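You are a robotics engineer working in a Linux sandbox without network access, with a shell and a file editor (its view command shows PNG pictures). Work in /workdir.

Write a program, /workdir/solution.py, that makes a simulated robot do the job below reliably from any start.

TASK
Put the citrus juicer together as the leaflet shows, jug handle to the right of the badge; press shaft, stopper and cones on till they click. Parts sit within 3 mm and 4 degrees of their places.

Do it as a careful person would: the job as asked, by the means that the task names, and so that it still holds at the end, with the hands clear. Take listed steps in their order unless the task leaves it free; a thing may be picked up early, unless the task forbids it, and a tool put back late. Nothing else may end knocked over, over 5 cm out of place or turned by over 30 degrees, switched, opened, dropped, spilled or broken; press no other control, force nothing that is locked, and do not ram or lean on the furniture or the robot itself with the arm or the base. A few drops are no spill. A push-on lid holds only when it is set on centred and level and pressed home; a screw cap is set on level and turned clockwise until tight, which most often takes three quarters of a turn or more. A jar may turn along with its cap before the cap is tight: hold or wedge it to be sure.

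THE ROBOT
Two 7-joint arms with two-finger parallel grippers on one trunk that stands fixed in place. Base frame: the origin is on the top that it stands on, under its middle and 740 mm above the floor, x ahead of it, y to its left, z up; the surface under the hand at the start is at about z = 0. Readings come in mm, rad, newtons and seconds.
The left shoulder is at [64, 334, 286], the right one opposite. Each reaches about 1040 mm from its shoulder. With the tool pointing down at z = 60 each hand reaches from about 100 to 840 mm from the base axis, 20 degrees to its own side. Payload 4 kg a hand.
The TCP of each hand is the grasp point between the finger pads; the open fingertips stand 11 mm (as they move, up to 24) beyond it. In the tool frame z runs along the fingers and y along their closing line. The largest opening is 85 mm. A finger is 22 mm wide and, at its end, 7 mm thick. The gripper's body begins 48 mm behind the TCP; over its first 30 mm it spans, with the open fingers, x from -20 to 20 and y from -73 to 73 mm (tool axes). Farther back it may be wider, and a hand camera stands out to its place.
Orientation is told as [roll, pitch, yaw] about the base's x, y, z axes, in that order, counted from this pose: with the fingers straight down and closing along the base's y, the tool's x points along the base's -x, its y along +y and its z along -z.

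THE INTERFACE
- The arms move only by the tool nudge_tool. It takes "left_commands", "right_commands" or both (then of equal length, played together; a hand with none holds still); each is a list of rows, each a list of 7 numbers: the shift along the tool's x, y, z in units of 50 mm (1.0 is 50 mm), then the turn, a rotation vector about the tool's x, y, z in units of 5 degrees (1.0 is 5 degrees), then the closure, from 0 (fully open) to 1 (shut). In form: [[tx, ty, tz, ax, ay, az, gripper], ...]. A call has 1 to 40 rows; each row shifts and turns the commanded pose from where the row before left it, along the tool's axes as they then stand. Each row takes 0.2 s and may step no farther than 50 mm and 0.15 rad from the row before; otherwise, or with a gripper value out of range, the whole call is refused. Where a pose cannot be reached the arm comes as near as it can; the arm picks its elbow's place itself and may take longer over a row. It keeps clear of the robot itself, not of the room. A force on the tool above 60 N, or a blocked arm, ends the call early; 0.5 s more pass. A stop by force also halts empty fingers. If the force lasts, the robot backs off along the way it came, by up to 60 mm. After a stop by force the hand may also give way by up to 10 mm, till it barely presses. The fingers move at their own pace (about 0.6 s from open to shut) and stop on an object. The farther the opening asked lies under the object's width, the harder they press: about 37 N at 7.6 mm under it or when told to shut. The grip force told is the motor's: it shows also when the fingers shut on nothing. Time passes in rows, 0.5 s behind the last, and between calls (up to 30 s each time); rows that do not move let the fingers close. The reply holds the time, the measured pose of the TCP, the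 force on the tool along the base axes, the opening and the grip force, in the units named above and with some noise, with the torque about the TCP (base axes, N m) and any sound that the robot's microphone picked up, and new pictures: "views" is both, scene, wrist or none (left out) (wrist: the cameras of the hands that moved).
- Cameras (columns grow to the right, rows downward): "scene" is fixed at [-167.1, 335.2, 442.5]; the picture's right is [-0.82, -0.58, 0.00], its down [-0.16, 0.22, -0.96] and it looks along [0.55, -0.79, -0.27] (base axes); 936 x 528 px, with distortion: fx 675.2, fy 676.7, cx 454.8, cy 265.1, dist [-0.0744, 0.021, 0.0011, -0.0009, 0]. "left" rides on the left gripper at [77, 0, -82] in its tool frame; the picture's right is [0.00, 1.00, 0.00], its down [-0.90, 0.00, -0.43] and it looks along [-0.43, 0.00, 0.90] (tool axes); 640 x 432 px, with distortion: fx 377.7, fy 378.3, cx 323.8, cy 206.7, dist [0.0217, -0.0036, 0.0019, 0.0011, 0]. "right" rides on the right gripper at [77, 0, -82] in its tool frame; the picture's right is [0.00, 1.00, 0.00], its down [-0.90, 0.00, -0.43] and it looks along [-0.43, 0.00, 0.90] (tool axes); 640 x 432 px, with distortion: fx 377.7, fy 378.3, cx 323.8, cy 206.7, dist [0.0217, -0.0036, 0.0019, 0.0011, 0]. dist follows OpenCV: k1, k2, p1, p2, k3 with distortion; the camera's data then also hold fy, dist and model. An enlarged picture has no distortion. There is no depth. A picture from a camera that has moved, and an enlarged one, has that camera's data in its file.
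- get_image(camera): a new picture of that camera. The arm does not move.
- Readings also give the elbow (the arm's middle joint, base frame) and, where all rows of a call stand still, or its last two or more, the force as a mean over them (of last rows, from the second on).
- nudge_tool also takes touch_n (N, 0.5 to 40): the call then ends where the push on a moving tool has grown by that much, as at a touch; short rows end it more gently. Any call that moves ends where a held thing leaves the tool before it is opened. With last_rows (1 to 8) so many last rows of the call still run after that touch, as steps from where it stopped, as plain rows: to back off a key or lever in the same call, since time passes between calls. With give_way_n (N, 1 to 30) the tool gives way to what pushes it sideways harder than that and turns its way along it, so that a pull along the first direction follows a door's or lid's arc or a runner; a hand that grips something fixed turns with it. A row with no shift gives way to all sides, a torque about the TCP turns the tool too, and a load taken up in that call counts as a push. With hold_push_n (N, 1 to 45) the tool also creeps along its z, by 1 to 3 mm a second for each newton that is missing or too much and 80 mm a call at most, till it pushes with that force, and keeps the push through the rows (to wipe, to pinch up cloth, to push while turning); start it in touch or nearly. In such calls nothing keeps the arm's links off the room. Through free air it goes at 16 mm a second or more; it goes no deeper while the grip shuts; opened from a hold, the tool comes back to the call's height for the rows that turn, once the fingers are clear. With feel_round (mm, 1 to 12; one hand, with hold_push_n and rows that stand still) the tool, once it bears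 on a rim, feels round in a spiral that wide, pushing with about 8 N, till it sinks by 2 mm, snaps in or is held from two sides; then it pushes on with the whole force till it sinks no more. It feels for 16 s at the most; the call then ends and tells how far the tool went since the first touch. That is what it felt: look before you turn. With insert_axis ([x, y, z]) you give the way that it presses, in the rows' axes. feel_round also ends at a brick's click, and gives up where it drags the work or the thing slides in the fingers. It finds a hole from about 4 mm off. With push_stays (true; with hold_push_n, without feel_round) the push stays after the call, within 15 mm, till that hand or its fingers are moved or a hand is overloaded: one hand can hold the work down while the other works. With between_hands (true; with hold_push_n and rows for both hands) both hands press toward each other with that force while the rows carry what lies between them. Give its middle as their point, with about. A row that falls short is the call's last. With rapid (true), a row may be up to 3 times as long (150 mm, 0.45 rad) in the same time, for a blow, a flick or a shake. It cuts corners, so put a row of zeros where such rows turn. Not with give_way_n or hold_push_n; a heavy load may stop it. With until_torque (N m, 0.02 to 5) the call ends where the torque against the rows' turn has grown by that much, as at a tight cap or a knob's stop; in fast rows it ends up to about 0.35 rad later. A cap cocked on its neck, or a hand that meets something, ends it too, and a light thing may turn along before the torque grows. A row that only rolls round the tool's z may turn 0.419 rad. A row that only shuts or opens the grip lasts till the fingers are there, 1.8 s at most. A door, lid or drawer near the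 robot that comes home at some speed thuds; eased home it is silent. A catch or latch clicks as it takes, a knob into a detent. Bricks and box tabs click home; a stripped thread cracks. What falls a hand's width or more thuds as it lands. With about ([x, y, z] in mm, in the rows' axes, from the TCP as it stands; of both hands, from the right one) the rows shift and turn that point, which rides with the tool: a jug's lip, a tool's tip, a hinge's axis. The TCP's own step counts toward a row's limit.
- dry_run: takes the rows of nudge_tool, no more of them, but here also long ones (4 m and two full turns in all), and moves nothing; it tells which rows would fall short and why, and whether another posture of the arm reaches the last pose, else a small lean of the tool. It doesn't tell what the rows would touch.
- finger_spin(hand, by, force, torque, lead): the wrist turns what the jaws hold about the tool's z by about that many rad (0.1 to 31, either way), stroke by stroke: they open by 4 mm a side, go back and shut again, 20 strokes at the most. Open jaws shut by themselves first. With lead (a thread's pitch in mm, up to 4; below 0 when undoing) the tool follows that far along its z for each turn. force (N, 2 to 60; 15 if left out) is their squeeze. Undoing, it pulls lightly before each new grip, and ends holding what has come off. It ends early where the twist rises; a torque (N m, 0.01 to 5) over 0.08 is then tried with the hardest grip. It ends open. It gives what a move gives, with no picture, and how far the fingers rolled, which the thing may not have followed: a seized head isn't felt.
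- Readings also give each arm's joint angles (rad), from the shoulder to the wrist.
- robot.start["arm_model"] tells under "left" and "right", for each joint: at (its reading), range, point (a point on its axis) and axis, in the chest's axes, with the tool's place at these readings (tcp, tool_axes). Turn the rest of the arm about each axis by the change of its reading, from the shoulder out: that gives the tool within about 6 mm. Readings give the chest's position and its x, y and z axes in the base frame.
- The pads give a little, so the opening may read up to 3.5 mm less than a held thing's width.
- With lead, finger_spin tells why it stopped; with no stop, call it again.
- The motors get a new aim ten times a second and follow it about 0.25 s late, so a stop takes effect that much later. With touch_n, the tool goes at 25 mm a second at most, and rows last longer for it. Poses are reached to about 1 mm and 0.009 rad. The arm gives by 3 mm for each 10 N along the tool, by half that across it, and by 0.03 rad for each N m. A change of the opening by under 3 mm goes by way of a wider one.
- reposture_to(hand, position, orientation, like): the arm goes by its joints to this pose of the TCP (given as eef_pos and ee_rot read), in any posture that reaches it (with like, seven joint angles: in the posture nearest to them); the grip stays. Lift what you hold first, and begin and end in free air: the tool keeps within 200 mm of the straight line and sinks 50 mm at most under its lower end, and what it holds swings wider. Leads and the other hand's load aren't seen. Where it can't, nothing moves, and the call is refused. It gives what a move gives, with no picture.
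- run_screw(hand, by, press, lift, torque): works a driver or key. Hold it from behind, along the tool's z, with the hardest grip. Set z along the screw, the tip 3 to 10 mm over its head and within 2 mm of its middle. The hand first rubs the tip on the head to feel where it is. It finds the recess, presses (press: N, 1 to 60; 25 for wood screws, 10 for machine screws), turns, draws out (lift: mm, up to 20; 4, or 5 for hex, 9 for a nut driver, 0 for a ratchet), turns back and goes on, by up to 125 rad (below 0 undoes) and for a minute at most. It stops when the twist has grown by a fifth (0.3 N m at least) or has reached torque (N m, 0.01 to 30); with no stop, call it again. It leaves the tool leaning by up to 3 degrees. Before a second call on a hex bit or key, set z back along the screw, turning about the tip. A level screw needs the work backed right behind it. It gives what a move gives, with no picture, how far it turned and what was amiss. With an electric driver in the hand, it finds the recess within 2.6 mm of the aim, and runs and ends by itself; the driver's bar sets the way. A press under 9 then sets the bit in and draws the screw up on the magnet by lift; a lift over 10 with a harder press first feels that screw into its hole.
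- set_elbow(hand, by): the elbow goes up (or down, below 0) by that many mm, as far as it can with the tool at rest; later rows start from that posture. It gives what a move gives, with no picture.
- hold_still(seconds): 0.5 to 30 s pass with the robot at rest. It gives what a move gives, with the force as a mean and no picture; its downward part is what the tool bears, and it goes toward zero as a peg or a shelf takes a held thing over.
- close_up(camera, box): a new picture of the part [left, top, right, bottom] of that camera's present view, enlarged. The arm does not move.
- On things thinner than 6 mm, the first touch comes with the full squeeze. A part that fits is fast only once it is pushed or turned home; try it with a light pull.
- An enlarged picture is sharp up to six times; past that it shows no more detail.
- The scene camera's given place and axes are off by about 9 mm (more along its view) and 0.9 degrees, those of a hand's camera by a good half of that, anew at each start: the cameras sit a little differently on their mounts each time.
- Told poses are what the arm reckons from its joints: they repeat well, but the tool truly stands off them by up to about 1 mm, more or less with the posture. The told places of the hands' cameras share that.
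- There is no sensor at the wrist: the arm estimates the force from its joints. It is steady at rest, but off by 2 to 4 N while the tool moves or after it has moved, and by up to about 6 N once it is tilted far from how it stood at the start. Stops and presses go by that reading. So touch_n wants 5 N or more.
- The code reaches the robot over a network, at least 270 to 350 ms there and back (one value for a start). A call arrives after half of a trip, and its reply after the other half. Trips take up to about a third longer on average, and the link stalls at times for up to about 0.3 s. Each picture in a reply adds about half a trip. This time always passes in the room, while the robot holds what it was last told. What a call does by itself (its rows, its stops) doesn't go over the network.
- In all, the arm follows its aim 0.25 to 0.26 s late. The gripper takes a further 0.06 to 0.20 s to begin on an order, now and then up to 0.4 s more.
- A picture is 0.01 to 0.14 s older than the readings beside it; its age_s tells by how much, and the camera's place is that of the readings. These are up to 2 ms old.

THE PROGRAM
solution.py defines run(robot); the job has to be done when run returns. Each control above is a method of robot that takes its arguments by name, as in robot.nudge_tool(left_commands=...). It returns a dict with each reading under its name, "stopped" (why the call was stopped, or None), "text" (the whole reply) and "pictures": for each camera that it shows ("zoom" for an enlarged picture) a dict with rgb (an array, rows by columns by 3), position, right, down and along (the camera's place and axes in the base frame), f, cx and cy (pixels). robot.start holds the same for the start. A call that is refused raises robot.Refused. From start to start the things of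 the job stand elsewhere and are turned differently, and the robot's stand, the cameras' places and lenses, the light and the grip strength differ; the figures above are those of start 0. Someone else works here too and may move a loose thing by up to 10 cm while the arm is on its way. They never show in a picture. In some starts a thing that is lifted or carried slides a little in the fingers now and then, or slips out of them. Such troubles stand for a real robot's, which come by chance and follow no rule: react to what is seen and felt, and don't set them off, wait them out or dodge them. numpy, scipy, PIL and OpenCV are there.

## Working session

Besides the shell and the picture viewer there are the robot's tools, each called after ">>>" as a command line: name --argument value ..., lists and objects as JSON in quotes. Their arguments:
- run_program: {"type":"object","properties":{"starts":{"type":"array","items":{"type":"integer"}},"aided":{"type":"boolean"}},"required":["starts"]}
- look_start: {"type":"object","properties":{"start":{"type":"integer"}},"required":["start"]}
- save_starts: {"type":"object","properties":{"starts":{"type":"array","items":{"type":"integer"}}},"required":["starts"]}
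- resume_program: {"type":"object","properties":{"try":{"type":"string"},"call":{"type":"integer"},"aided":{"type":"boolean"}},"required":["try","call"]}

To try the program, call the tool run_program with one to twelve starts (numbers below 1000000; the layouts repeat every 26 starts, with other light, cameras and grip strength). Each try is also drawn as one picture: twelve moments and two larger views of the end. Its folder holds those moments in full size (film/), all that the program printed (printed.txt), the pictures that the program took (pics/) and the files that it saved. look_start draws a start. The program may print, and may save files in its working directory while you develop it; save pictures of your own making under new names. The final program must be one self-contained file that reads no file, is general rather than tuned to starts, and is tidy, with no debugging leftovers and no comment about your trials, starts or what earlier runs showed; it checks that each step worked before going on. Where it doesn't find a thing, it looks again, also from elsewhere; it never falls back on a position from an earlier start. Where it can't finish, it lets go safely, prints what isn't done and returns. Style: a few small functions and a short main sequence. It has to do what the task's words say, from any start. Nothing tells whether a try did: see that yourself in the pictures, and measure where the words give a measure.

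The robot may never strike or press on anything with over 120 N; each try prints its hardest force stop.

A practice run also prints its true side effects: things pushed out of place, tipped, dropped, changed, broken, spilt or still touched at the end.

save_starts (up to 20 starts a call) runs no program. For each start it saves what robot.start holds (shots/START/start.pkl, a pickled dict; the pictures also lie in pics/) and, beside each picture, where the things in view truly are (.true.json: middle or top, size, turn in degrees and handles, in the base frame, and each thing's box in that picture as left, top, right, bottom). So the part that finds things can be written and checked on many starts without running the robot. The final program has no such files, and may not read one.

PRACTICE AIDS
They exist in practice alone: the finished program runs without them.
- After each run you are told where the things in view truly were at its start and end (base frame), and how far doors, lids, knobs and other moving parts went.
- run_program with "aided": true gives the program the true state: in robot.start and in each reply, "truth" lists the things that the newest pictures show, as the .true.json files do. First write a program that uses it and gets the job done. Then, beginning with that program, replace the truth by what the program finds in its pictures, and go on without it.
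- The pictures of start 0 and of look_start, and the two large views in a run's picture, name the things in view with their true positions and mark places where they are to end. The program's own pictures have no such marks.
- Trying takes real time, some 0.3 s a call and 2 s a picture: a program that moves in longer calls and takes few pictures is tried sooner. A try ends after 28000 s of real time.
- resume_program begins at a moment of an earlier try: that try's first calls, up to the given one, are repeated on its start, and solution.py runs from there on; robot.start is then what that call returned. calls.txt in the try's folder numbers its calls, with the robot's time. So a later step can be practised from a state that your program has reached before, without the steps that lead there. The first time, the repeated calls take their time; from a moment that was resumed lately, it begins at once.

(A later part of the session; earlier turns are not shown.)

```bash
cd /workdir; sed -n 120,235p runs/096_start238/calls.txt | tr '\n' ';'; echo; cat dev/dbg.py; cat dev/mont.py; cat dev/pics.py
```

```text
120 274.3 s close_up;121 275.0 s close_up;122 277.4 s reposture_to;123 280.8 s reposture_to;124 282.2 s reposture_to;125 282.5 s close_up;126 284.7 s nudge_tool;127 290.4 s nudge_tool;128 290.7 s close_up;129 293.7 s nudge_tool;130 295.6 s nudge_tool;131 295.9 s close_up;132 298.0 s nudge_tool;133 300.3 s reposture_to;134 303.7 s reposture_to;135 305.1 s reposture_to;136 305.4 s close_up;137 305.9 s close_up;138 309.8 s nudge_tool;139 310.8 s nudge_tool;140 313.8 s nudge_tool;141 314.1 s close_up;142 316.0 s nudge_tool;143 317.4 s nudge_tool;144 319.5 s nudge_tool;145 321.6 s reposture_to;146 321.9 s get_image;147 322.4 s close_up;148 324.7 s reposture_to;149 325.0 s get_image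;150 328.9 s reposture_to;151 329.2 s get_image;152 330.4 s close_up;153 335.7 s reposture_to;154 336.0 s close_up;155 338.1 s nudge_tool;156 343.6 s nudge_tool;157 343.9 s close_up;158 347.0 s nudge_tool;159 348.6 s nudge_tool;160 348.9 s close_up;161 351.8 s nudge_tool;162 355.9 s reposture_to;163 356.2 s close_up;164 363.8 s nudge_tool;165 365.4 s nudge_tool;166 366.9 s nudge_tool;167 368.9 s nudge_tool;168 370.5 s reposture_to;169 374.1 s reposture_to;170 374.5 s get_image;171 378.3 s reposture_to;172 378.6 s get_image;173 379.7 s close_up;174 391.4 s reposture_to;175 391.7 s close_up;176 394.0 s nudge_tool;177 399.4 s nudge_tool;178 399.7 s close_up;179 402.8 s nudge_tool;180 404.6 s nudge_tool;181 404.9 s close_up;182 407.1 s nudge_tool;183 408.9 s reposture_to;184 417.8 s reposture_to;185 419.1 s reposture_to;186 419.5 s close_up;187 427.3 s nudge_tool;188 428.9 s nudge_tool;189 430.3 s nudge_tool;190 432.1 s nudge_tool;191 436.6 s reposture_to;192 436.9 s get_image;193 440.6 s reposture_to;194 440.9 s get_image;195 442.0 s close_up;196 447.8 s reposture_to;197 448.1 s close_up;198 450.0 s nudge_tool;199 451.4 s nudge_tool;200 452.8 s nudge_tool;201 455.5 s reposture_to;202 455.8 s get_image;203 458.0 s reposture_to;204 458.3 s get_image;205 461.9 s reposture_to;206 462.2 s get_image;207 468.5 s reposture_to;208 468.9 s get_image;209 473.5 s reposture_to;210 473.8 s get_image;211 477.4 s reposture_to;212 477.8 s get_image;213 483.2 s reposture_to;214 483.6 s get_image;215 489.3 s reposture_to;216 489.6 s get_image;217 498.5 s reposture_to;218 498.8 s get_image;219 499.4 s close_up;220 501.1 s reposture_to;221 501.5 s get_image;222 502.1 s close_up;223 503.1 s get_image;224 503.7 s close_up;225 507.2 s reposture_to;226 507.6 s get_image;227 510.9 s reposture_to;228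 511.2 s get_image;229 511.8 s close_up;230 515.1 s reposture_to;231 515.4 s get_image;232 516.0 s close_up;233 519.4 s reposture_to;234 519.7 s get_image;235 520.3 s close_up;

# ---- development wrappers (not part of the final program)
import pickle, time, sys, builtins, traceback
np.set_printoptions(suppress=True,precision=1,linewidth=220)
TR={}; _LOG=[]; _ST={'n':0,'depth':0}; _F=[]
def log(*a):
    if not _F: _F.append(open('log.txt','w'))
    builtins.print(' '*_ST['depth'],*a,file=_F[0],flush=True)
def print(*a): log('PRINT',*a); builtins.print(f"#{_ST['n']}",*a)
class Spy:
    def __init__(s,r):
        s._r=r; s.start=dict(r.start); s.Refused=r.Refused; s._t(r.start)
        if 'right' not in s.start['pictures']: s.start['pictures']={c:r.get_image(camera=c)['pictures'][c] for c in('left','right')}
    def _t(s,rep):
        for t in rep.get('truth') or []:
            o=TR.get(t['name']); TR[t['name']]=t
            if o and t['name'] not in('wooden leg','thumb nut') and t['name']!=_ST.get('held') and (norm(np.subtract(o['centre'],t['centre']))>4 or abs(o['tilt']-t['tilt'])>5): log('TRUTH moved',t['name'],o['centre'],o['yaw'],'->',t['centre'],t['yaw'],t['tilt'])
            if t['name']==_ST.get('held') and _ST.get('open'): _ST['held']=None
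    def __getattr__(s,k):
        f=getattr(s._r,k)
        def g(**a):
            _ST['n']+=1
            try: rep=f(**a)
            except s.Refused as e: log('REFUSED',k,e,np.array(a.get('position',0)),np.degrees(a.get('orientation',0))); raise
            s._t(rep)
            h=a.get('hand') or ('left' if 'left_commands' in a else 'right' if 'right_commands' in a else None)
            if not h and 'heard' in rep['text']: print('PICTURE HEARD',rep['text'][-100:])
            if h and h+'_eef_pos' in rep:
                if h+'_commands' in a:
                    _ST['open']=a[h+'_commands'][-1][6]<1
                    if not _ST['open']: _ST['held']=_ST.get('part')
                opt={x:y for x,y in a.items() if x not in('left_commands','right_commands','hand','position','orientation','like')}
                extra=[l for l in rep['text'].split('\n') if not l.startswith(('time','left_','right_','chest','left joints','right joints'))]
                if 'like' in a and np.abs(np.subtract(a['like'],rep[h+'_joint angles'])).max()>.3: extra.append(f"POSTURE {np.round(a['like'],2).tolist()} {rep[h+'_joint angles']}")
                if 'pop' in rep['text'] or 'thud' in rep['text']: print([e for e in extra if 'heard' in e],_ST.get('part'))
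                log(f"#{_ST['n']} t{rep['time']:.0f} {k[:3]} {h[0]}",rep[h+'_eef_pos'],np.degrees(rep[h+'_ee_rot']),'F',rep[h+'_ft_force'],'w',rep[h+'_width'],rep[h+'_gripper_force'],opt or '',[e.replace('the force on the tool changed by as much as was asked; the commanded pose now lies on the row\'s line, as far along as the tool got','TOUCH') for e in extra] or '')
            return rep
        return g
def tr(name):
    t=TR.get(name); return t and (t['centre'],t['yaw'],t['tilt'],t.get('foot_top_z'))
def err(name,pose):
    t=TR.get(name); p=next((p for p in STEPS if p.name==name),BASE)
    if t: return f"{moved(pose,(5.7*(p is JUG),0,p.shape.top/2))-t['centre']}"+(f" y{wrapped(heading(pose[:,0])-t['yaw'],p.period):.1f}" if p.period else '')+f" t{lean_of(pose):.1f}/{t['tilt']}"
def ps(p): return f'{p[:3,3]} {turn_of(p)}'
def shape_name(sh):
    return next((p.name for p in STEPS if sh in(p.shape,p.shape.core)),'juicer base')
_vinit=View.__init__
def _v(self,picture,arm):
    _vinit(self,picture,arm); self.n=_ST['n']
    d={k:x for k,x in self.__dict__.items() if k in('tool','opening','focal','centre','size')}
    pickle.dump(dict(d,mount=arm.mount,side=arm.side,T=dict(TR),wide='dist' in picture),open(f'v{self.n:03d}.pkl','wb'))
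    cv2.imwrite(f'v{self.n:03d}.png',np.uint8(np.round(self.rgb[...,::-1])))
View.__init__=_v
def _wrap(name,show=None,owner=None):
    f=getattr(owner,name) if owner else globals().get(name)
    if f is None: return
    def g(*a,**k):
        if not show:
            log('>',name,*[x.name if isinstance(x,Part) else x.side for x in a if isinstance(x,(Part,Arm))]); _ST['depth']+=1
            if name=='add_part': _ST['part']=a[1].name
        t=time.process_time()
        try: r=f(*a,**k)
        finally:
            if not show: _ST['depth']-=1
        if show: log(name,show(r,*a,**k),'(%.1fs)'%(time.process_time()-t))
        return r
    if owner: setattr(owner,name,g)
    else: globals()[name]=g
def _fit(r,view,shape,pose,frame,spread,others=()):
    pickle.dump((view.n,shape_name(shape),len(shape.solids),pose,r[0],frame,spread,view.arm.mount),open('fits.pkl','ab'))
    return f'v{view.n} {shape_name(shape)} {r[0][:3,3]} d {ps(inv(pose)@r[0])} agr {r[1]:.2f} before {err(shape_name(shape),pose)} after {err(shape_name(shape),r[0])}'
_wrap('fit',_fit)
def _search(r,views,shape,pose,*a):
    t=TR.get(shape_name(shape))
    return f'v{views[-1].n} {shape_name(shape)} '+' | '.join(f"{p[:2,3]} {s:.2f} err {norm(p[:2,3]-t['centre'][:2]) if t else -1:.0f}" for p,s in sorted(r,key=lambda x:-x[1])[:2])
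def _stock(r,b,views,parts,spots):
    return f'v{views[-1].n} {r} '+' | '.join(f"{p.name.split()[-1]} {err(p.name,b.places[p]) if p in b.places else None}" for p in parts)+' '+str(sorted(_SC,reverse=True)[:4] if len(parts)==1 else '')+str(_SC.clear() or '')
_SC=[]; _se=search
def search(*a):
    r=_se(*a); _SC.extend((round(float(s),2),int(round(lean_of(p))),*map(int,moved(p,a[1].middle)[:2])) for p,s in r); return r
_wrap('take_stock',_stock)
_wrap('facing',lambda r,views,part,*a:f'{heading(r[0][:,0]):.1f} {r[1]:.2f} T {tr(part.name)}')
_wrap('fit_mount',lambda r,arm,shape,s:f'{arm.side} {shape_name(shape)} {len(s)} views sup {[round(match_edges(v,shape,r,.8)[3],2).item() for v,_ in s]} {(inv(MOUNT)@arm.mount)[:3,3]} {turn_of(inv(MOUNT)@arm.mount).round(2).tolist()}')
_wrap('find_leaflet',lambda r,*a:f"{ps(r[0]@shift(96.5))} {r[1]:.2f} T {tr('juicer leaflet')}")
_wrap('plan',lambda r,b,p:f"{r[0].side} tilt {180-lean_of(r[1]):.0f} r {r[0].distance(b.places[p]):.0f} stopover {None if r[2] is None else r[2][:2,3]}")
_sl=Arm.slide
def _slide(self,*a,**k):
    r=_sl(self,*a,**k)
    if not is_near(self.pose,self.aim,1.2,.7): log('   off',(self.pose-self.aim)[:3,3],turn_of(inv(self.aim)@self.pose))
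    return r
Arm.slide=_slide
def _sight(r,arm,view,*a):
    t=TR.get(arm.load.name); p=view.tool@arm.hold
    d=view.tool[:3,:3].T@(t['centre']-moved(p,(5.7*(arm.load is JUG),0,arm.load.shape.top/2)))
    y=wrapped(t['yaw']-heading(p[:,0]),arm.load.period) if arm.load.period else 0
    if norm(d)>4 or abs(t['tilt']-lean_of(p))>6 or abs(y)>5: log('SLIDE',arm.load.name,d,t['tilt'],round(y))
    pickle.dump((view.n,arm.load.name,arm.hold),open('holds.pkl','ab'))
    return f"v{view.n} true slide {d} tilt {t['tilt']} yaw {y:.1f}"
_wrap('sight_load',_sight)
_wrap('inspect',lambda r,b,p:f'{p.name} {r}')
_wrap('note_table',lambda r,b,*a:f'{b.front} {b.back} {b.right}',Bench)
_wrap('choose_home',lambda r,b,a:f'{a.side} {a.bearing(a.home):.0f}',Bench)
for _n in 'add_part hunt calibrate find_badge pick check_hold set_down insert press sight_seat press_home release free_hand seize true_up examine'.split(): _wrap(_n)
_run=run
def run(robot):
    t=time.process_time()
    try: _run(Spy(robot))
    except Exception as e: log(traceback.format_exc()); print('CRASH',repr(e))
    log('cpu %.0f'%(time.process_time()-t))
    b=TR.get('juicer base')
    if b:
        B=shift(*b['centre'][:2])@turn(z=b['yaw']); bad=[]
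        for p in STEPS:
            t=TR.get(p.name)
            if not t or p not in globals().get('ONLY',STEPS): continue
            d=moved(inv(B),t['centre'])-p.seat-(5.7*(p is JUG),0,p.shape.top/2); y=wrapped(t['yaw']-b['yaw'],p.period) if p.period else 0
            log('END',p.name,d,y,t['tilt'])
            if norm(d)>2.5 or abs(y)>2 or t['tilt']>2: bad.append(p.name.split()[-1]+f' {norm(d):.1f} {y:.0f} {t["tilt"]}')
        print('BAD' if bad else 'ALL GOOD',bad[:2])
import cv2,numpy as np,sys
# usage: mont.py cols width [r] files...
cols=int(sys.argv[1]);w=int(sys.argv[2]);fs=sys.argv[3:]
rot=fs[0]=='r'
if rot: fs=fs[1:]
T=[]
for f in fs:
    a=cv2.imread(f)
    if rot:a=a[::-1,::-1]
    h=int(w*432/640)
    s=min(w/a.shape[1],h/a.shape[0])
    a=cv2.resize(a,None,fx=s,fy=s,interpolation=cv2.INTER_AREA if s<1 else cv2.INTER_CUBIC)[:h,:w]
    t=np.zeros((h,w,3),np.uint8);t[:a.shape[0],:a.shape[1]]=a
    cv2.putText(t,f[-34:-4],(2,12),0,.4,(0,255,255));T.append(t)
while len(T)%cols:T.append(T[0]*0)
cv2.imwrite('/workdir/dev/v.png',np.vstack([np.hstack(T[i:i+cols]) for i in range(0,len(T),cols)]))
import sys,cv2,numpy as np
ims=[]
for a in sys.argv[1:]:
    r,n=a.split(':'); im=cv2.imread(f'/workdir/runs/{r}/v{int(n):03d}.png'); im=cv2.resize(im,(480,324),interpolation=cv2.INTER_AREA); cv2.putText(im,a,(5,18),0,.6,(255,255,255),2); ims.append(im)
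c=min(3,len(ims)); ims+=[ims[0]*0]*(-len(ims)%c)
cv2.imwrite('/workdir/dev/v.png',np.vstack([np.hstack(ims[i:i+c]) for i in range(0,len(ims),c)]))
```

```bash
cd /workdir/runs/096_start238/pics; python3 ../../../dev/mont.py 5 380 143_right.png 145_right.png 149_zoom.png 150_zoom.png 154_zoom.png 158_zoom.png 161_zoom.png 166_zoom.png 167_zoom.png 172_zoom.png 177_right.png 178_zoom.png 181_right.png 183_right.png 184_zoom.png 186_zoom.png 190_zoom.png 193_zoom.png 196_zoom.png 204_right.png 206_right.png 207_zoom.png 210_zoom.png 213_zoom.png 216_zoom.png 222_zoom.png 228_right.png 231_right.png 232_zoom.png 234_zoom.png
```

```text
(no output)
```

View /workdir/dev/v.png

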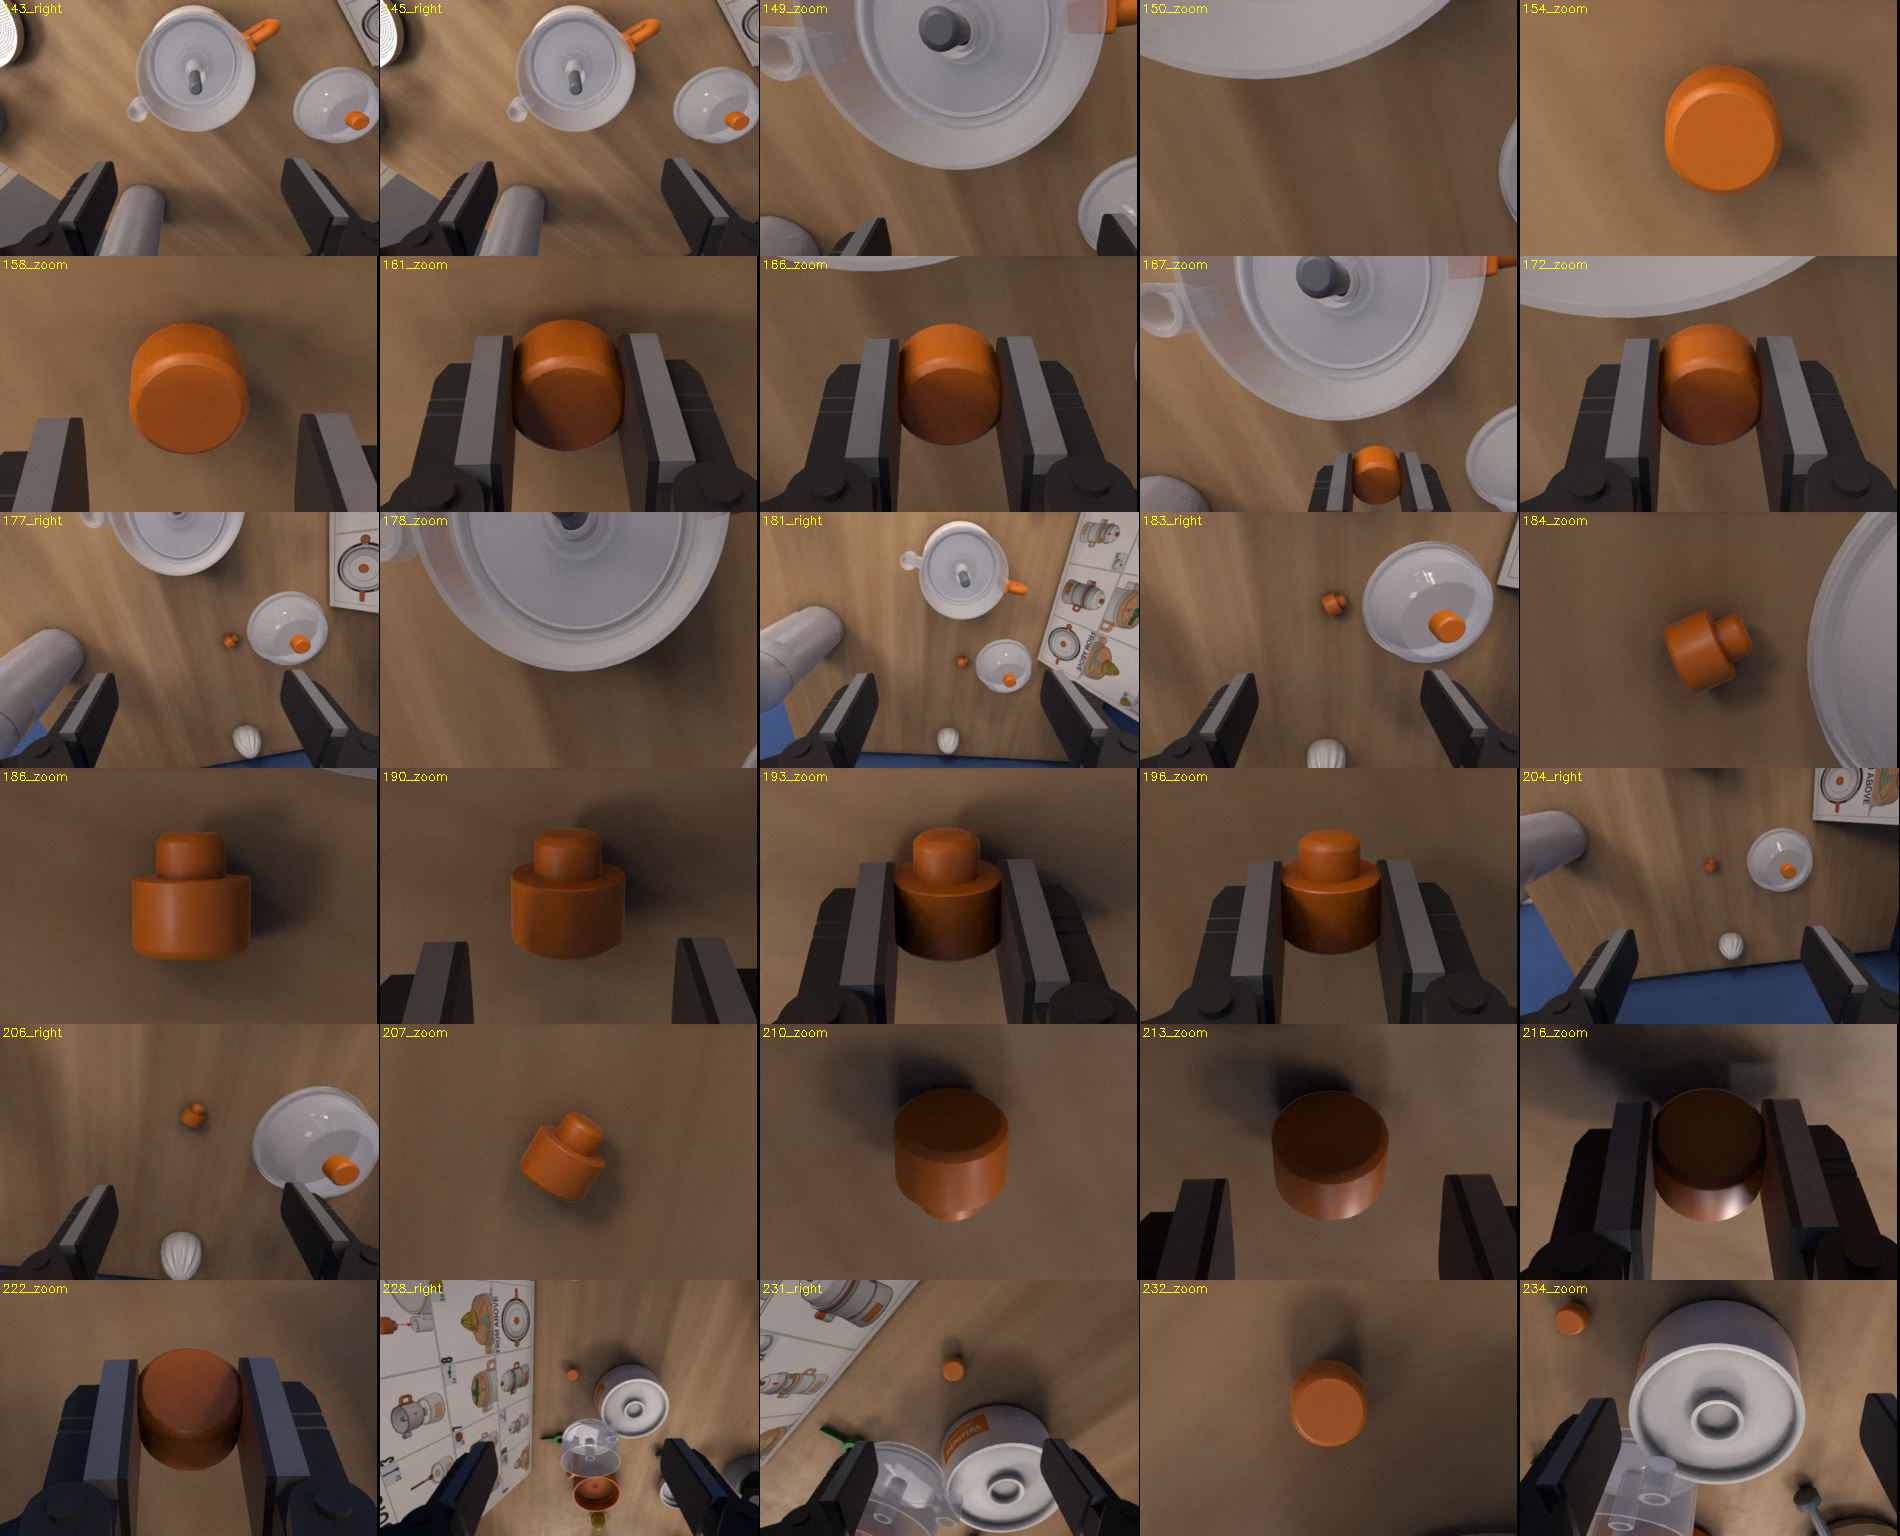

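```bash
cd /workdir/runs/096_start238/pics; python3 ../../../dev/mont.py 4 470 050_right.png 053_right.png 055_right.png 056_zoom.png 059_right.png 060_zoom.png 089_right.png 090_zoom.png 112_zoom.png 113_zoom.png 115_zoom.png 119_zoom.png 123_zoom.png 127_zoom.png 137_zoom.png 143_right.png 144_zoom.png 145_right.png 146_zoom.png 149_zoom.png; cd /workdir; sed -n 66,122p runs/096_start238/calls.txt | tr '\n' ';'; cat src/c_vision.py; dev/mk.sh dev/dbg.py
```

```text
66 162.5 s nudge_tool;67 164.5 s nudge_tool;68 166.3 s reposture_to;69 166.7 s get_image;70 167.1 s close_up;71 169.4 s nudge_tool;72 171.2 s reposture_to;73 171.5 s close_up;74 173.4 s nudge_tool;75 174.6 s nudge_tool;76 175.9 s nudge_tool;77 177.1 s nudge_tool;78 178.3 s nudge_tool;79 179.5 s nudge_tool;80 180.8 s nudge_tool;81 182.0 s nudge_tool;82 183.2 s nudge_tool;83 184.4 s nudge_tool;84 185.7 s nudge_tool;85 186.9 s nudge_tool;86 188.3 s nudge_tool;87 190.5 s nudge_tool;88 195.5 s reposture_to;89 195.8 s close_up;90 196.5 s close_up;91 200.4 s reposture_to;92 200.7 s close_up;93 203.6 s nudge_tool;94 209.3 s nudge_tool;95 209.6 s close_up;96 213.7 s nudge_tool;97 215.3 s nudge_tool;98 215.7 s close_up;99 217.9 s nudge_tool;100 220.6 s reposture_to;101 224.2 s reposture_to;102 224.5 s close_up;103 228.2 s nudge_tool;104 229.2 s nudge_tool;105 232.5 s nudge_tool;106 240.5 s nudge_tool;107 248.5 s nudge_tool;108 256.6 s nudge_tool;109 256.9 s close_up;110 259.4 s nudge_tool;111 261.0 s nudge_tool;112 262.9 s nudge_tool;113 264.7 s nudge_tool;114 266.6 s reposture_to;115 266.9 s get_image;116 267.5 s close_up;117 268.8 s get_image;118 269.3 s close_up;119 274.0 s reposture_to;120 274.3 s close_up;121 275.0 s close_up;122 277.4 s reposture_to;# ----------------------------------------------------------------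 seeing

# Log ratios red/green and green/blue, less those of the table top.
TINTS = [("wood", 0, 0), ("grey", -0.16, -0.22), ("grey", -0.27, -0.45), ("blue", -0.47, -0.68),
         ("orange", 0.3, 0.12), ("orange", 0.42, 0.65), ("yellow", -0.02, 0.8), ("green", -0.55, 0.25),
         ("red", 0.5, -0.27)]
LEAFLET_SLOPE = 0.52
MOUNT = shift(77, 0, -82) @ turn(y=-25.49) @ turn(z=90)
IN_PLACE, CLOSE_BY, NEARBY = (grid(span(reach, 0.75), span(reach, 0.75)) for reach in (0, 1.5, 12))


def fingertips(opening):
    """How far the fingertips stand beyond the TCP."""
    return np.sqrt(57 ** 2 - (opening / 2 - 5.5) ** 2) - 32.8


class View:
    """A picture of a hand camera, with the pose of the tool when it was taken."""

    def __init__(self, picture, arm):
        self.arm, self.tool, self.opening = arm, arm.pose.copy(), arm.opening
        axes = np.c_[picture["right"], picture["down"], picture["along"]]
        self.tool[:3, :3] = Rotation.from_matrix(axes).as_matrix() @ MOUNT[:3, :3].T
        self.focal = np.array([picture["f"], picture.get("fy", picture["f"])])
        self.centre = np.array([picture["cx"], picture["cy"]])
        rgb = np.ascontiguousarray(picture["rgb"])
        if "dist" in picture:
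            matrix = np.vstack([np.c_[np.diag(self.focal), self.centre], [0, 0, 1]])
            rgb = cv2.undistort(rgb, matrix, np.array(picture["dist"], float))
        self.size = np.array(rgb.shape[1::-1])
        self.rgb = cv2.GaussianBlur(rgb.astype(np.float32), (0, 0), 0.9)

    @property
    def camera(self):
        return self.tool @ self.arm.mount

    @property
    def eye(self):
        return self.camera[:3, 3]

    def project(self, points):
        local = moved(inv(self.camera), points)
        return local[..., :2] / np.maximum(local[..., 2:], 1) * self.focal + self.centre

    def scale(self, point):
        """Pixels to the mm."""
        return self.focal[0] / max(moved(inv(self.camera), point)[2], 50)

    def across(self, points, ways):
        """The pixels of edge points, and the edges' normals there."""
        pixels = self.project(points)
        return pixels, unit(self.project(points + 0.1 * ways) - pixels)[..., ::-1] * (1, -1)

    @staticmethod
    def read(image, pixels):
        flat = np.float32(pixels).reshape(-1, 2)
        block = np.resize(flat, (len(flat) // 1024 + 1, 1024, 2))
        values = cv2.remap(image, block, None, cv2.INTER_LINEAR).reshape(-1, *image.shape[2:])
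        return values[:len(flat)].reshape(pixels.shape[:-1] + image.shape[2:])

    @cached_property
    def free(self):
        """1 where no finger is in the picture."""
        mask = np.pad(np.ones(self.size[::-1] - 8, np.float32), 4)
        inner, tip = self.opening / 2, fingertips(self.opening)
        for side, (x, y, front, back) in product((-1, 1), ((12, 9, 1.5, -42), (13, 14, -8, -50), (20, 45, -36, -70))):
            corners = grid((-x, x), (side * (inner - 1), side * (inner + y)), (tip + front, tip + back))
            cv2.fillConvexPoly(mask, cv2.convexHull(np.int32(self.project(moved(self.tool, corners)))), 0)
        return mask

    @cached_property
    def masks(self):
        """For each colour, 1 where the picture shows it."""
        tint = -np.diff(np.log(self.rgb + 6), axis=2)
        wood = tint[(np.abs(tint - (0.21, 0.3)) < (0.11, 0.16)).all(2)]
        tint -= np.median(wood, 0) if len(wood) > 10000 else (0.21, 0.3)
        nearest = np.argmin([((tint - t[1:]) ** 2).sum(2) for t in TINTS], 0)
        names = np.array([t[0] for t in TINTS])
        return {name: (names == name)[nearest] * self.free for name in names} | {"mixed": (nearest > 0) * self.free}

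    @cached_property
    def grain(self):
        """The direction of the edges, as a doubled angle whose length is 1 on a clear edge."""
        image = np.log(self.rgb + 15)
        x, y = (cv2.Sobel(image, -1, *d, scale=1 / 8) for d in ((1, 0), (0, 1)))
        tensor = np.dstack([(x * x - y * y).sum(2), (2 * x * y).sum(2), (x * x + y * y).sum(2)])
        tensor = cv2.GaussianBlur(tensor, (0, 0), self.focal[0] / 600)
        return tensor[..., :2] / (tensor[..., 2:] + 4e-4) * self.free[..., None]


def seen_edges(view, shape, pose, others=()):
    """The shape's edges that neither it nor one of the other (shape, pose) hides."""
    points, ways = shape.edges(moved(inv(pose), view.eye))
    for other, place in others:
        seen = ~other.hides(moved(inv(place) @ pose, points), moved(inv(place), view.eye))
        points, ways = points[seen], ways[seen]
    return points, ways


def match_edges(view, shape, pose, reach, others=()):
    """Pairs model edge points with picture edges up to `reach` mm away; also gives the share that found one."""
    points, ways = seen_edges(view, shape, pose, others)
    pixels, normals = view.across(moved(pose, points), ways @ pose[:3, :3].T)
    before_fingers = (moved(inv(view.tool) @ pose, points) * (1, 0, -1) > (13, -1, -35)).all(1)
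    inside = ((pixels > 6) & (pixels < view.size - 6)).all(1)
    keep = inside & (before_fingers | (view.read(view.free, pixels) > 0.9))
    points, pixels, normals = points[keep], pixels[keep], normals[keep]
    width = max(reach * view.scale(moved(pose, shape.middle)), 1.8)
    steps = np.linspace(-width, width, 41)
    line = pixels[:, None] + steps[:, None] * normals[:, None]
    ahead = normals[:, None, ::-1] * (1.5, -1.5)
    rise = norm(sum(view.read(view.rgb, line + k * ahead + normals[:, None])
                    - view.read(view.rgb, line + k * ahead - normals[:, None]) for k in (-1, 0, 1)), axis=2) / 3
    peaks = (rise[:, 1:-1] >= rise[:, :-2]) & (rise[:, 1:-1] >= rise[:, 2:]) & (rise[:, 1:-1] > 3)
    best = (peaks * rise[:, 1:-1] * np.exp(-(steps[1:-1] / width) ** 2)).argmax(1) + 1
    found = peaks.any(1)
    return points[found], (pixels + steps[best, None] * normals)[found], normals[found], found.sum() / max(len(found), 25)


def misfit(view, pose, points, pixels, normals):
    return ((view.project(moved(pose, points)) - pixels) * normals).sum(1)


def fit(view, shape, pose, frame, spread, others=()):
    """Draws the shape onto the picture's edges; it may shift and turn in `frame` by about `spread`.
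    Gives its pose, and how well the picture agrees, up to 1."""
    def placed(x):
        return frame @ nudged(x * spread) @ inv(frame) @ pose

    x, spread, support = np.zeros(6), np.array(spread, float), 0
    for reach in (2, 1.3, 0.9, 0.6, 0.6):
        *pairs, support = match_edges(view, shape, placed(x), reach, others)
        scale = max(0.4 * reach * view.scale(pose[:3, 3]), 0.6)
        x = least_squares(lambda x: np.r_[softened(misfit(view, placed(x), *pairs) / scale), 2 * x], x, max_nfev=8).x
    return placed(x), support * edge_match(view, shape, placed(x), IN_PLACE, others, due=0.2)[0]


def softened(errors):
    return np.sign(errors) * np.sqrt(np.log1p(errors ** 2))


def colour_match(view, colours, pose, shifts):
    """For each shift of the pose: the share of the right colour, and the share that is in view."""
    right, seen = [], []
    for colour, points in colours:
        pixels = view.project(moved(pose, points) + shifts[:, None])
        seen.append(view.read(view.free, pixels).mean(1))
        right.append(view.read(view.masks[colour], pixels).mean(1))
    return np.sum(right, 0) / (np.sum(seen, 0) + 1e-6), np.mean(seen, 0)


def edge_match(view, shape, pose, shifts, others=(), due=0.7):
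    """For each shift of the pose: how well the picture's edges run along the shape's, up to 1 if the due share is in view."""
    (points, ways), scores = seen_edges(view, shape, pose, others), []
    for batch in np.array_split(shifts, len(shifts) // 1000 + 1):
        pixels, normals = view.across(moved(pose, points[::2]) + batch[:, None], ways[::2] @ pose[:3, :3].T)
        x, y = np.moveaxis(normals, -1, 0)
        agree = (view.read(view.grain, pixels) * np.stack([x * x - y * y, 2 * x * y], -1)).sum((1, 2))
        scores.append(agree / np.maximum(view.read(view.free, pixels).sum(1), due * len(points) / 2 + 1))
    return np.concatenate(scores)


def track(view, shape, pose, shifts, spread, others=(), turns=(0,)):
    """Fits the shape, beginning with the shift and the turn about the vertical that suit the picture best."""
    middle = shift(*moved(pose, shape.middle))
    poses = [middle @ turn(z=angle) @ inv(middle) @ pose for angle in turns]
    scores = np.array([edge_match(view, shape, pose, shifts, others) for pose in poses])
    pose = shift(*shifts[scores.max(0).argmax()]) @ poses[scores.max(1).argmax()]
    return fit(view, shape, pose, shift(*moved(pose, shape.middle)) @ turn(z=yaw_of(pose)), spread, others)


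def swivel(view, shape, pose):
    return track(view, shape, pose, CLOSE_BY, (1, 1, 0, 0, 0, 2), turns=span(21, 0.75))[0]


def trust(view, points):
    """Near views from straight above count the most."""
    rays = view.eye - points
    return unit(rays)[..., 2] ** 4 * (500 / norm(rays, axis=-1)) ** 2


def table_around(view, shape, pose, shifts):
    """For each shift of the pose: the share of bare table just outside the shape's outline."""
    angles, hull = np.arange(14) * np.pi / 7, moved(pose, shape.hull)
    rays = (hull.mean(0) + shifts - view.eye)[:, None]
    ways = unit(np.cross(rays, np.c_[np.cos(angles), np.sin(angles)] @ view.camera[:3, :2].T))
    outermost = (ways @ unit(hull + shifts[:, None] - view.eye).swapaxes(1, 2)).argmax(2)
    pixels = view.project(hull[outermost] + 7 * ways + shifts[:, None])
    return view.read(view.masks["wood"], pixels).sum(1) / np.maximum(view.read(view.free, pixels).sum(1), 9)


def blob_match(view, shape, pose, shifts):
    """For each shift of the pose: how well colours and outline agree, up to 1, and the view's weight."""
    right, seen = colour_match(view, shape.colours, pose, shifts)
    likely = (right > 0.5) & (seen > 0.6)
    right[likely] *= 0.1 + 0.9 * table_around(view, shape, pose, shifts[likely])
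    return right * likely, trust(view, pose[:3, 3] + shifts) * (seen > 0.6) * seen ** 4


def search(views, shape, pose, shifts):
    """Where, among the shifts of the pose, the views show the shape on the table: poses, with scores up to 1."""
    blobs, weights = np.swapaxes([blob_match(view, shape, pose, shifts) for view in views], 0, 1)
    promise = (blobs * np.sqrt(weights / (weights.max(0) + 1e-3))).max(0)
    finds = []
    while len(finds) < 6 and promise.max(initial=0) > 0.2:
        i = promise.argmax()
        promise[norm(shifts - shifts[i], axis=1) < max(shape.radius, 25)] = 0
        near, chosen = shifts[i] + grid(span(15, 1.5), span(15, 1.5)), np.argsort(-weights[:, i])[:4]
        chosen, there = chosen[weights[chosen, i] > 0], shift(*shifts[i]) @ pose
        scores = np.array([blob_match(views[k], shape, pose, near)[0]
                           * edge_match(views[k], shape, there, near - shifts[i]) for k in chosen])
        votes = weights[chosen, i] * scores.max(1).clip(1e-3)
        finds.append((shift(*near[scores[votes.argmax()].argmax()]) @ pose, votes.sum() / weights[chosen, i].sum()))
    return finds


def facing(views, part, pose):
    """The pose, turned about its axis to where the views show the badge, the handle or a blade; and its share in view."""
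    colour, points = part.shape.colours[-1]
    angles = np.arange(-part.leeway, part.leeway, 3)
    ring = np.array([moved(turn(z=angle), points[::2]) for angle in angles])
    right = seen = 0
    for view in views:
        shown = ~part.shape.core.hides(ring.reshape(-1, 3), moved(inv(pose), view.eye)).reshape(ring.shape[:2])
        pixels = view.project(moved(pose, ring))
        right += (view.read(view.masks[colour], pixels) * shown).mean(1)
        seen += (view.read(view.free, pixels) * shown).mean(1)
    score = right - 0.2 * seen
    offsets = wrapped(angles - angles[score.argmax()])
    weights = np.maximum(score - 0.8 * score.max(), 0) * (np.abs(offsets) < 30) + 1e-9
    angle = angles[score.argmax()] + np.average(offsets, weights=weights)
    return pose @ turn(z=wrapped(angle, part.period)), right[score.argmax()]


def share_of(views, colour, points):
    """How many of the views that see each point show the colour there, and how many see it."""
    pixels = [view.project(points) for view in views]
    return (sum(view.read(view.masks[colour], p) for view, p in zip(views, pixels)),
            sum(view.read(view.free, p) for view, p in zip(views, pixels)))


def leaflet_match(views, candidates):
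    """For each (x, y, heading) of the middle of a leaflet's lower edge: how well the views agree, up to 1."""
    sheet = grid([0], span(200, 25), (10, 35, 110))
    beside = np.r_[grid([0], (-245, -220, 220, 245), (10, 25, 40, 55)), grid((-10, -30), span(200, 25))]
    turns, scores = Rotation.from_euler("z", candidates[:, 2:], degrees=True).as_matrix().swapaxes(1, 2), []
    for colour, points in (("grey", sheet), ("wood", beside)):
        points[:, 0] += LEAFLET_SLOPE * points[:, 2]
        right, seen = share_of(views, colour, points @ turns + (candidates * (1, 1, 0))[:, None])
        scores.append((right + 0.15) / (seen + 0.2))
    return np.hstack(scores).mean(1)


def find_leaflet(views, base):
    """The pose of the leaflet that stands behind the juicer's base, and its score up to 1."""
    x, y, angle = grid(np.arange(100, 500, 20), span(260, 20), span(70, 7)).T
    spots = (x + 1j * y) * np.exp(1j * np.radians(angle)) + complex(*base[:2, 3])
    candidates = np.c_[spots.real, spots.imag, angle]
    for step in (16, 8, 4, 2):
        leaders = candidates[np.argsort(leaflet_match(views, candidates))[-12:]]
        candidates = np.vstack(leaders[:, None] + step * grid(span(2, 1), span(2, 1), span(0.3, 0.15)))
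    scores = leaflet_match(views, candidates)
    x, y, angle = candidates[scores > scores.max() - 0.005].mean(0)
    return shift(x, y) @ turn(z=angle), scores.max()


def fit_mount(arm, shape, sightings):
    """Corrects the camera's place on the hand so that all (view, pose) show the shape at one spot, and gives that."""
    pairs = [match_edges(view, shape, pose, 0.8)[:3] for view, pose in sightings]
    first = shift(*sightings[0][1][:2, 3])

    def misfits(x):
        arm.mount = MOUNT @ nudged(x[:6])
        pose = shift(x[6], x[7]) @ first @ np.diag([1 + x[8] / 100] * 2 + [1, 1])
        return np.concatenate([misfit(view, pose, *pair) / view.scale(pose[:3, 3]) for (view, _), pair in zip(sightings, pairs)])

    x, spread = np.zeros(9), np.array([4, 4, 4, 0.5, 0.5, 0.5, 30, 30, 0.5])
    for scale in (5, 0.2):
        x = least_squares(lambda x: np.r_[softened(misfits(x) / scale), x / spread], x).x
    arm.mount = MOUNT @ nudged(x[:6])
    return shift(x[6], x[7]) @ first
```

View /workdir/dev/v.png

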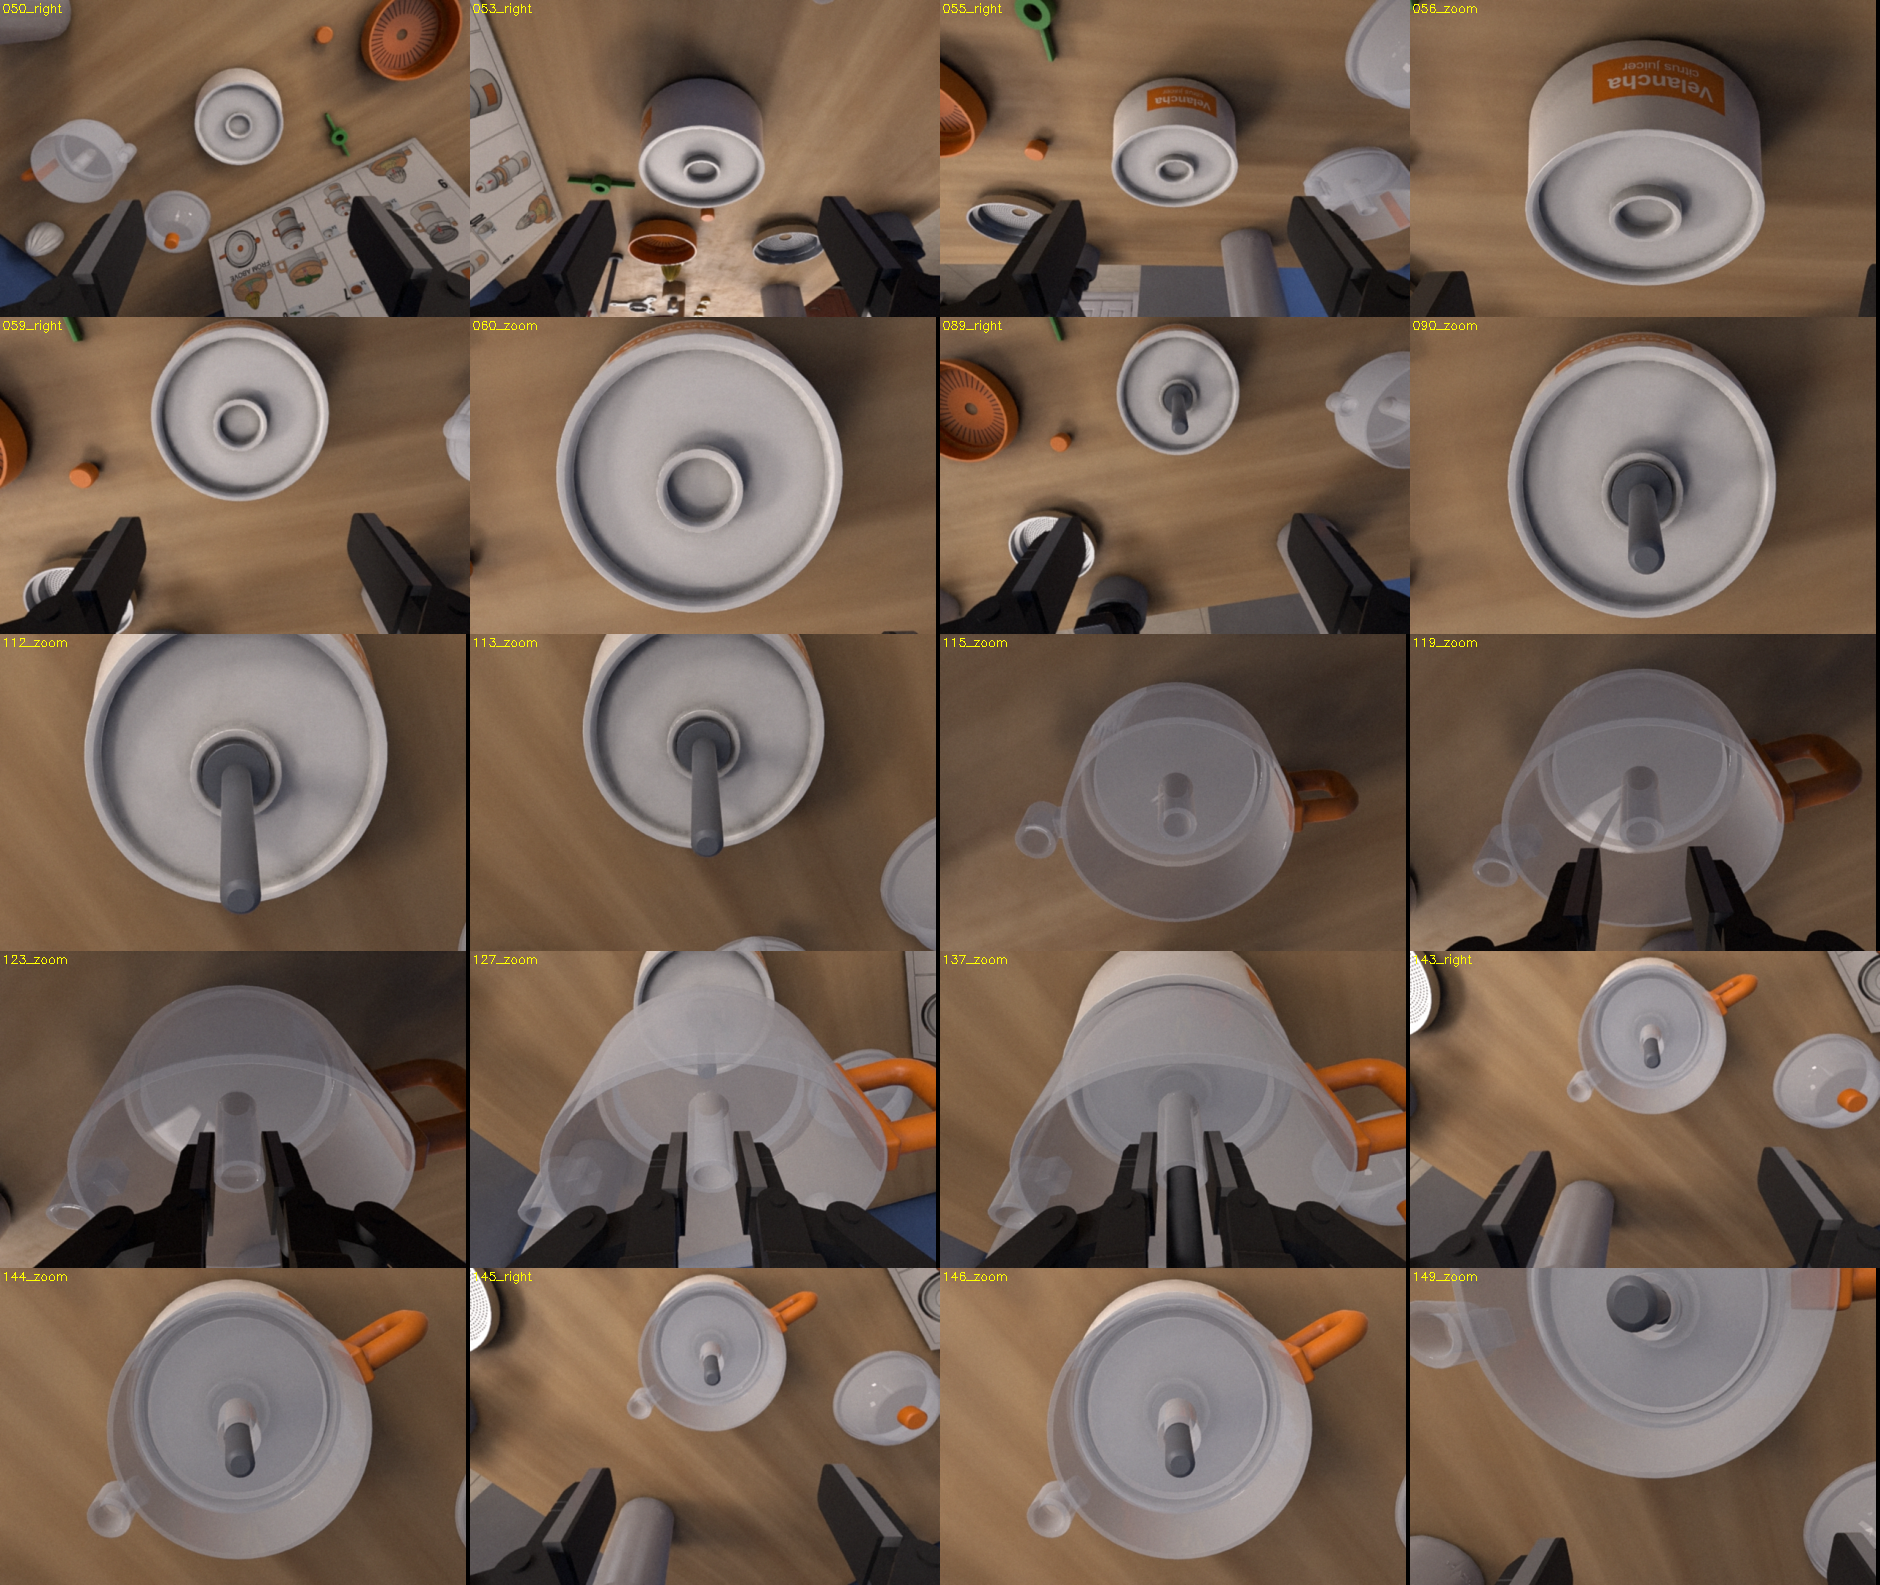

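>>> run_program --starts '[238]' --aided true

```text
start 238: the program ran to its end; ended at 1285 s after 600 calls; force stops 0; side effects: none; picture: runs/097_start238/film.png
truly, at the start (base frame, mm): juicer base middle [337.0, -177.0, 35.0], turned 87.0 degrees; juice jug middle [262.0, -430.0, 35.0], turned -109.0 degrees; fine juice sieve middle [145.0, 58.0, 14.0], turned -83.0 degrees; pulp strainer middle [365.0, 82.0, 17.0], turned -92.0 degrees; pulp wiper middle [460.0, -58.0, 8.0], turned -179.0 degrees; dust cover middle [458.0, -391.0, 37.0], turned -91.0 degrees; drive shaft middle [455.0, 188.0, 52.0], turned 38.0 degrees; spout stopper middle [303.0, -16.0, 11.0], turned 144.0 degrees; small reamer cone middle [343.0, 203.0, 20.0], turned -54.0 degrees; large reamer cone middle [351.0, -633.0, 27.0], turned -152.0 degrees; press spindle middle [325.0, 335.0, 31.0], turned -90.0 degrees; spindle holder middle [325.0, 335.0, 15.0], turned -90.0 degrees; juicer leaflet middle [629.0, -160.0, 133.0], turned -90.0 degrees; wooden leg middle [300.0, 420.0, 30.0], turned -90.0 degrees
truly, at the end (base frame, mm): juicer base middle [337.0, -177.0, 35.0], turned 87.0 degrees; juice jug middle [425.0, -19.0, 43.0], turned -124.0 degrees; fine juice sieve middle [145.0, 58.0, 14.0], turned -83.0 degrees; pulp strainer middle [366.0, 87.0, 17.0], turned -93.0 degrees; pulp wiper middle [452.0, -67.0, 8.0], turned 172.0 degrees; dust cover middle [457.0, -392.0, 37.0], turned -90.0 degrees; drive shaft middle [236.0, -128.0, 10.0], turned 93.0 degrees; spout stopper middle [454.0, -245.0, 11.0], turned 65.0 degrees; small reamer cone middle [343.0, 203.0, 20.0], turned -54.0 degrees; large reamer cone middle [351.0, -633.0, 27.0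], turned -152.0 degrees; wooden leg middle [300.0, 540.0, 30.0], turned -90.0 degrees; wooden leg middle [300.0, 480.0, 30.0], turned -90.0 degrees; pasta press base middle [320.0, 670.0, 48.0], turned -90.0 degrees; thumb nut middle [235.0, 480.0, 7.0], turned -90.0 degrees
#143 ['heard: thud'] spout stopper
#245 ['heard: thud'] spout stopper
#339 ['heard: thud'] spout stopper
#365 Setback: the spout stopper does not stay in its place
#393 ['heard: pop, thud'] spout stopper
#407 Setback: the juicer base is not where it was
#453 Setback: the badge is nowhere to be seen
#501 Setback: the badge is nowhere to be seen
#548 Setback: the badge is nowhere to be seen
#596 Setback: the badge is nowhere to be seen
#596 Giving up: too many setbacks. Not done: spout stopper, fine juice sieve, pulp strainer, pulp wiper, small reamer cone, large reamer cone, dust cover
#600 BAD ['shaft 153.0 0 95', 'jug 183.9 149 9']
```

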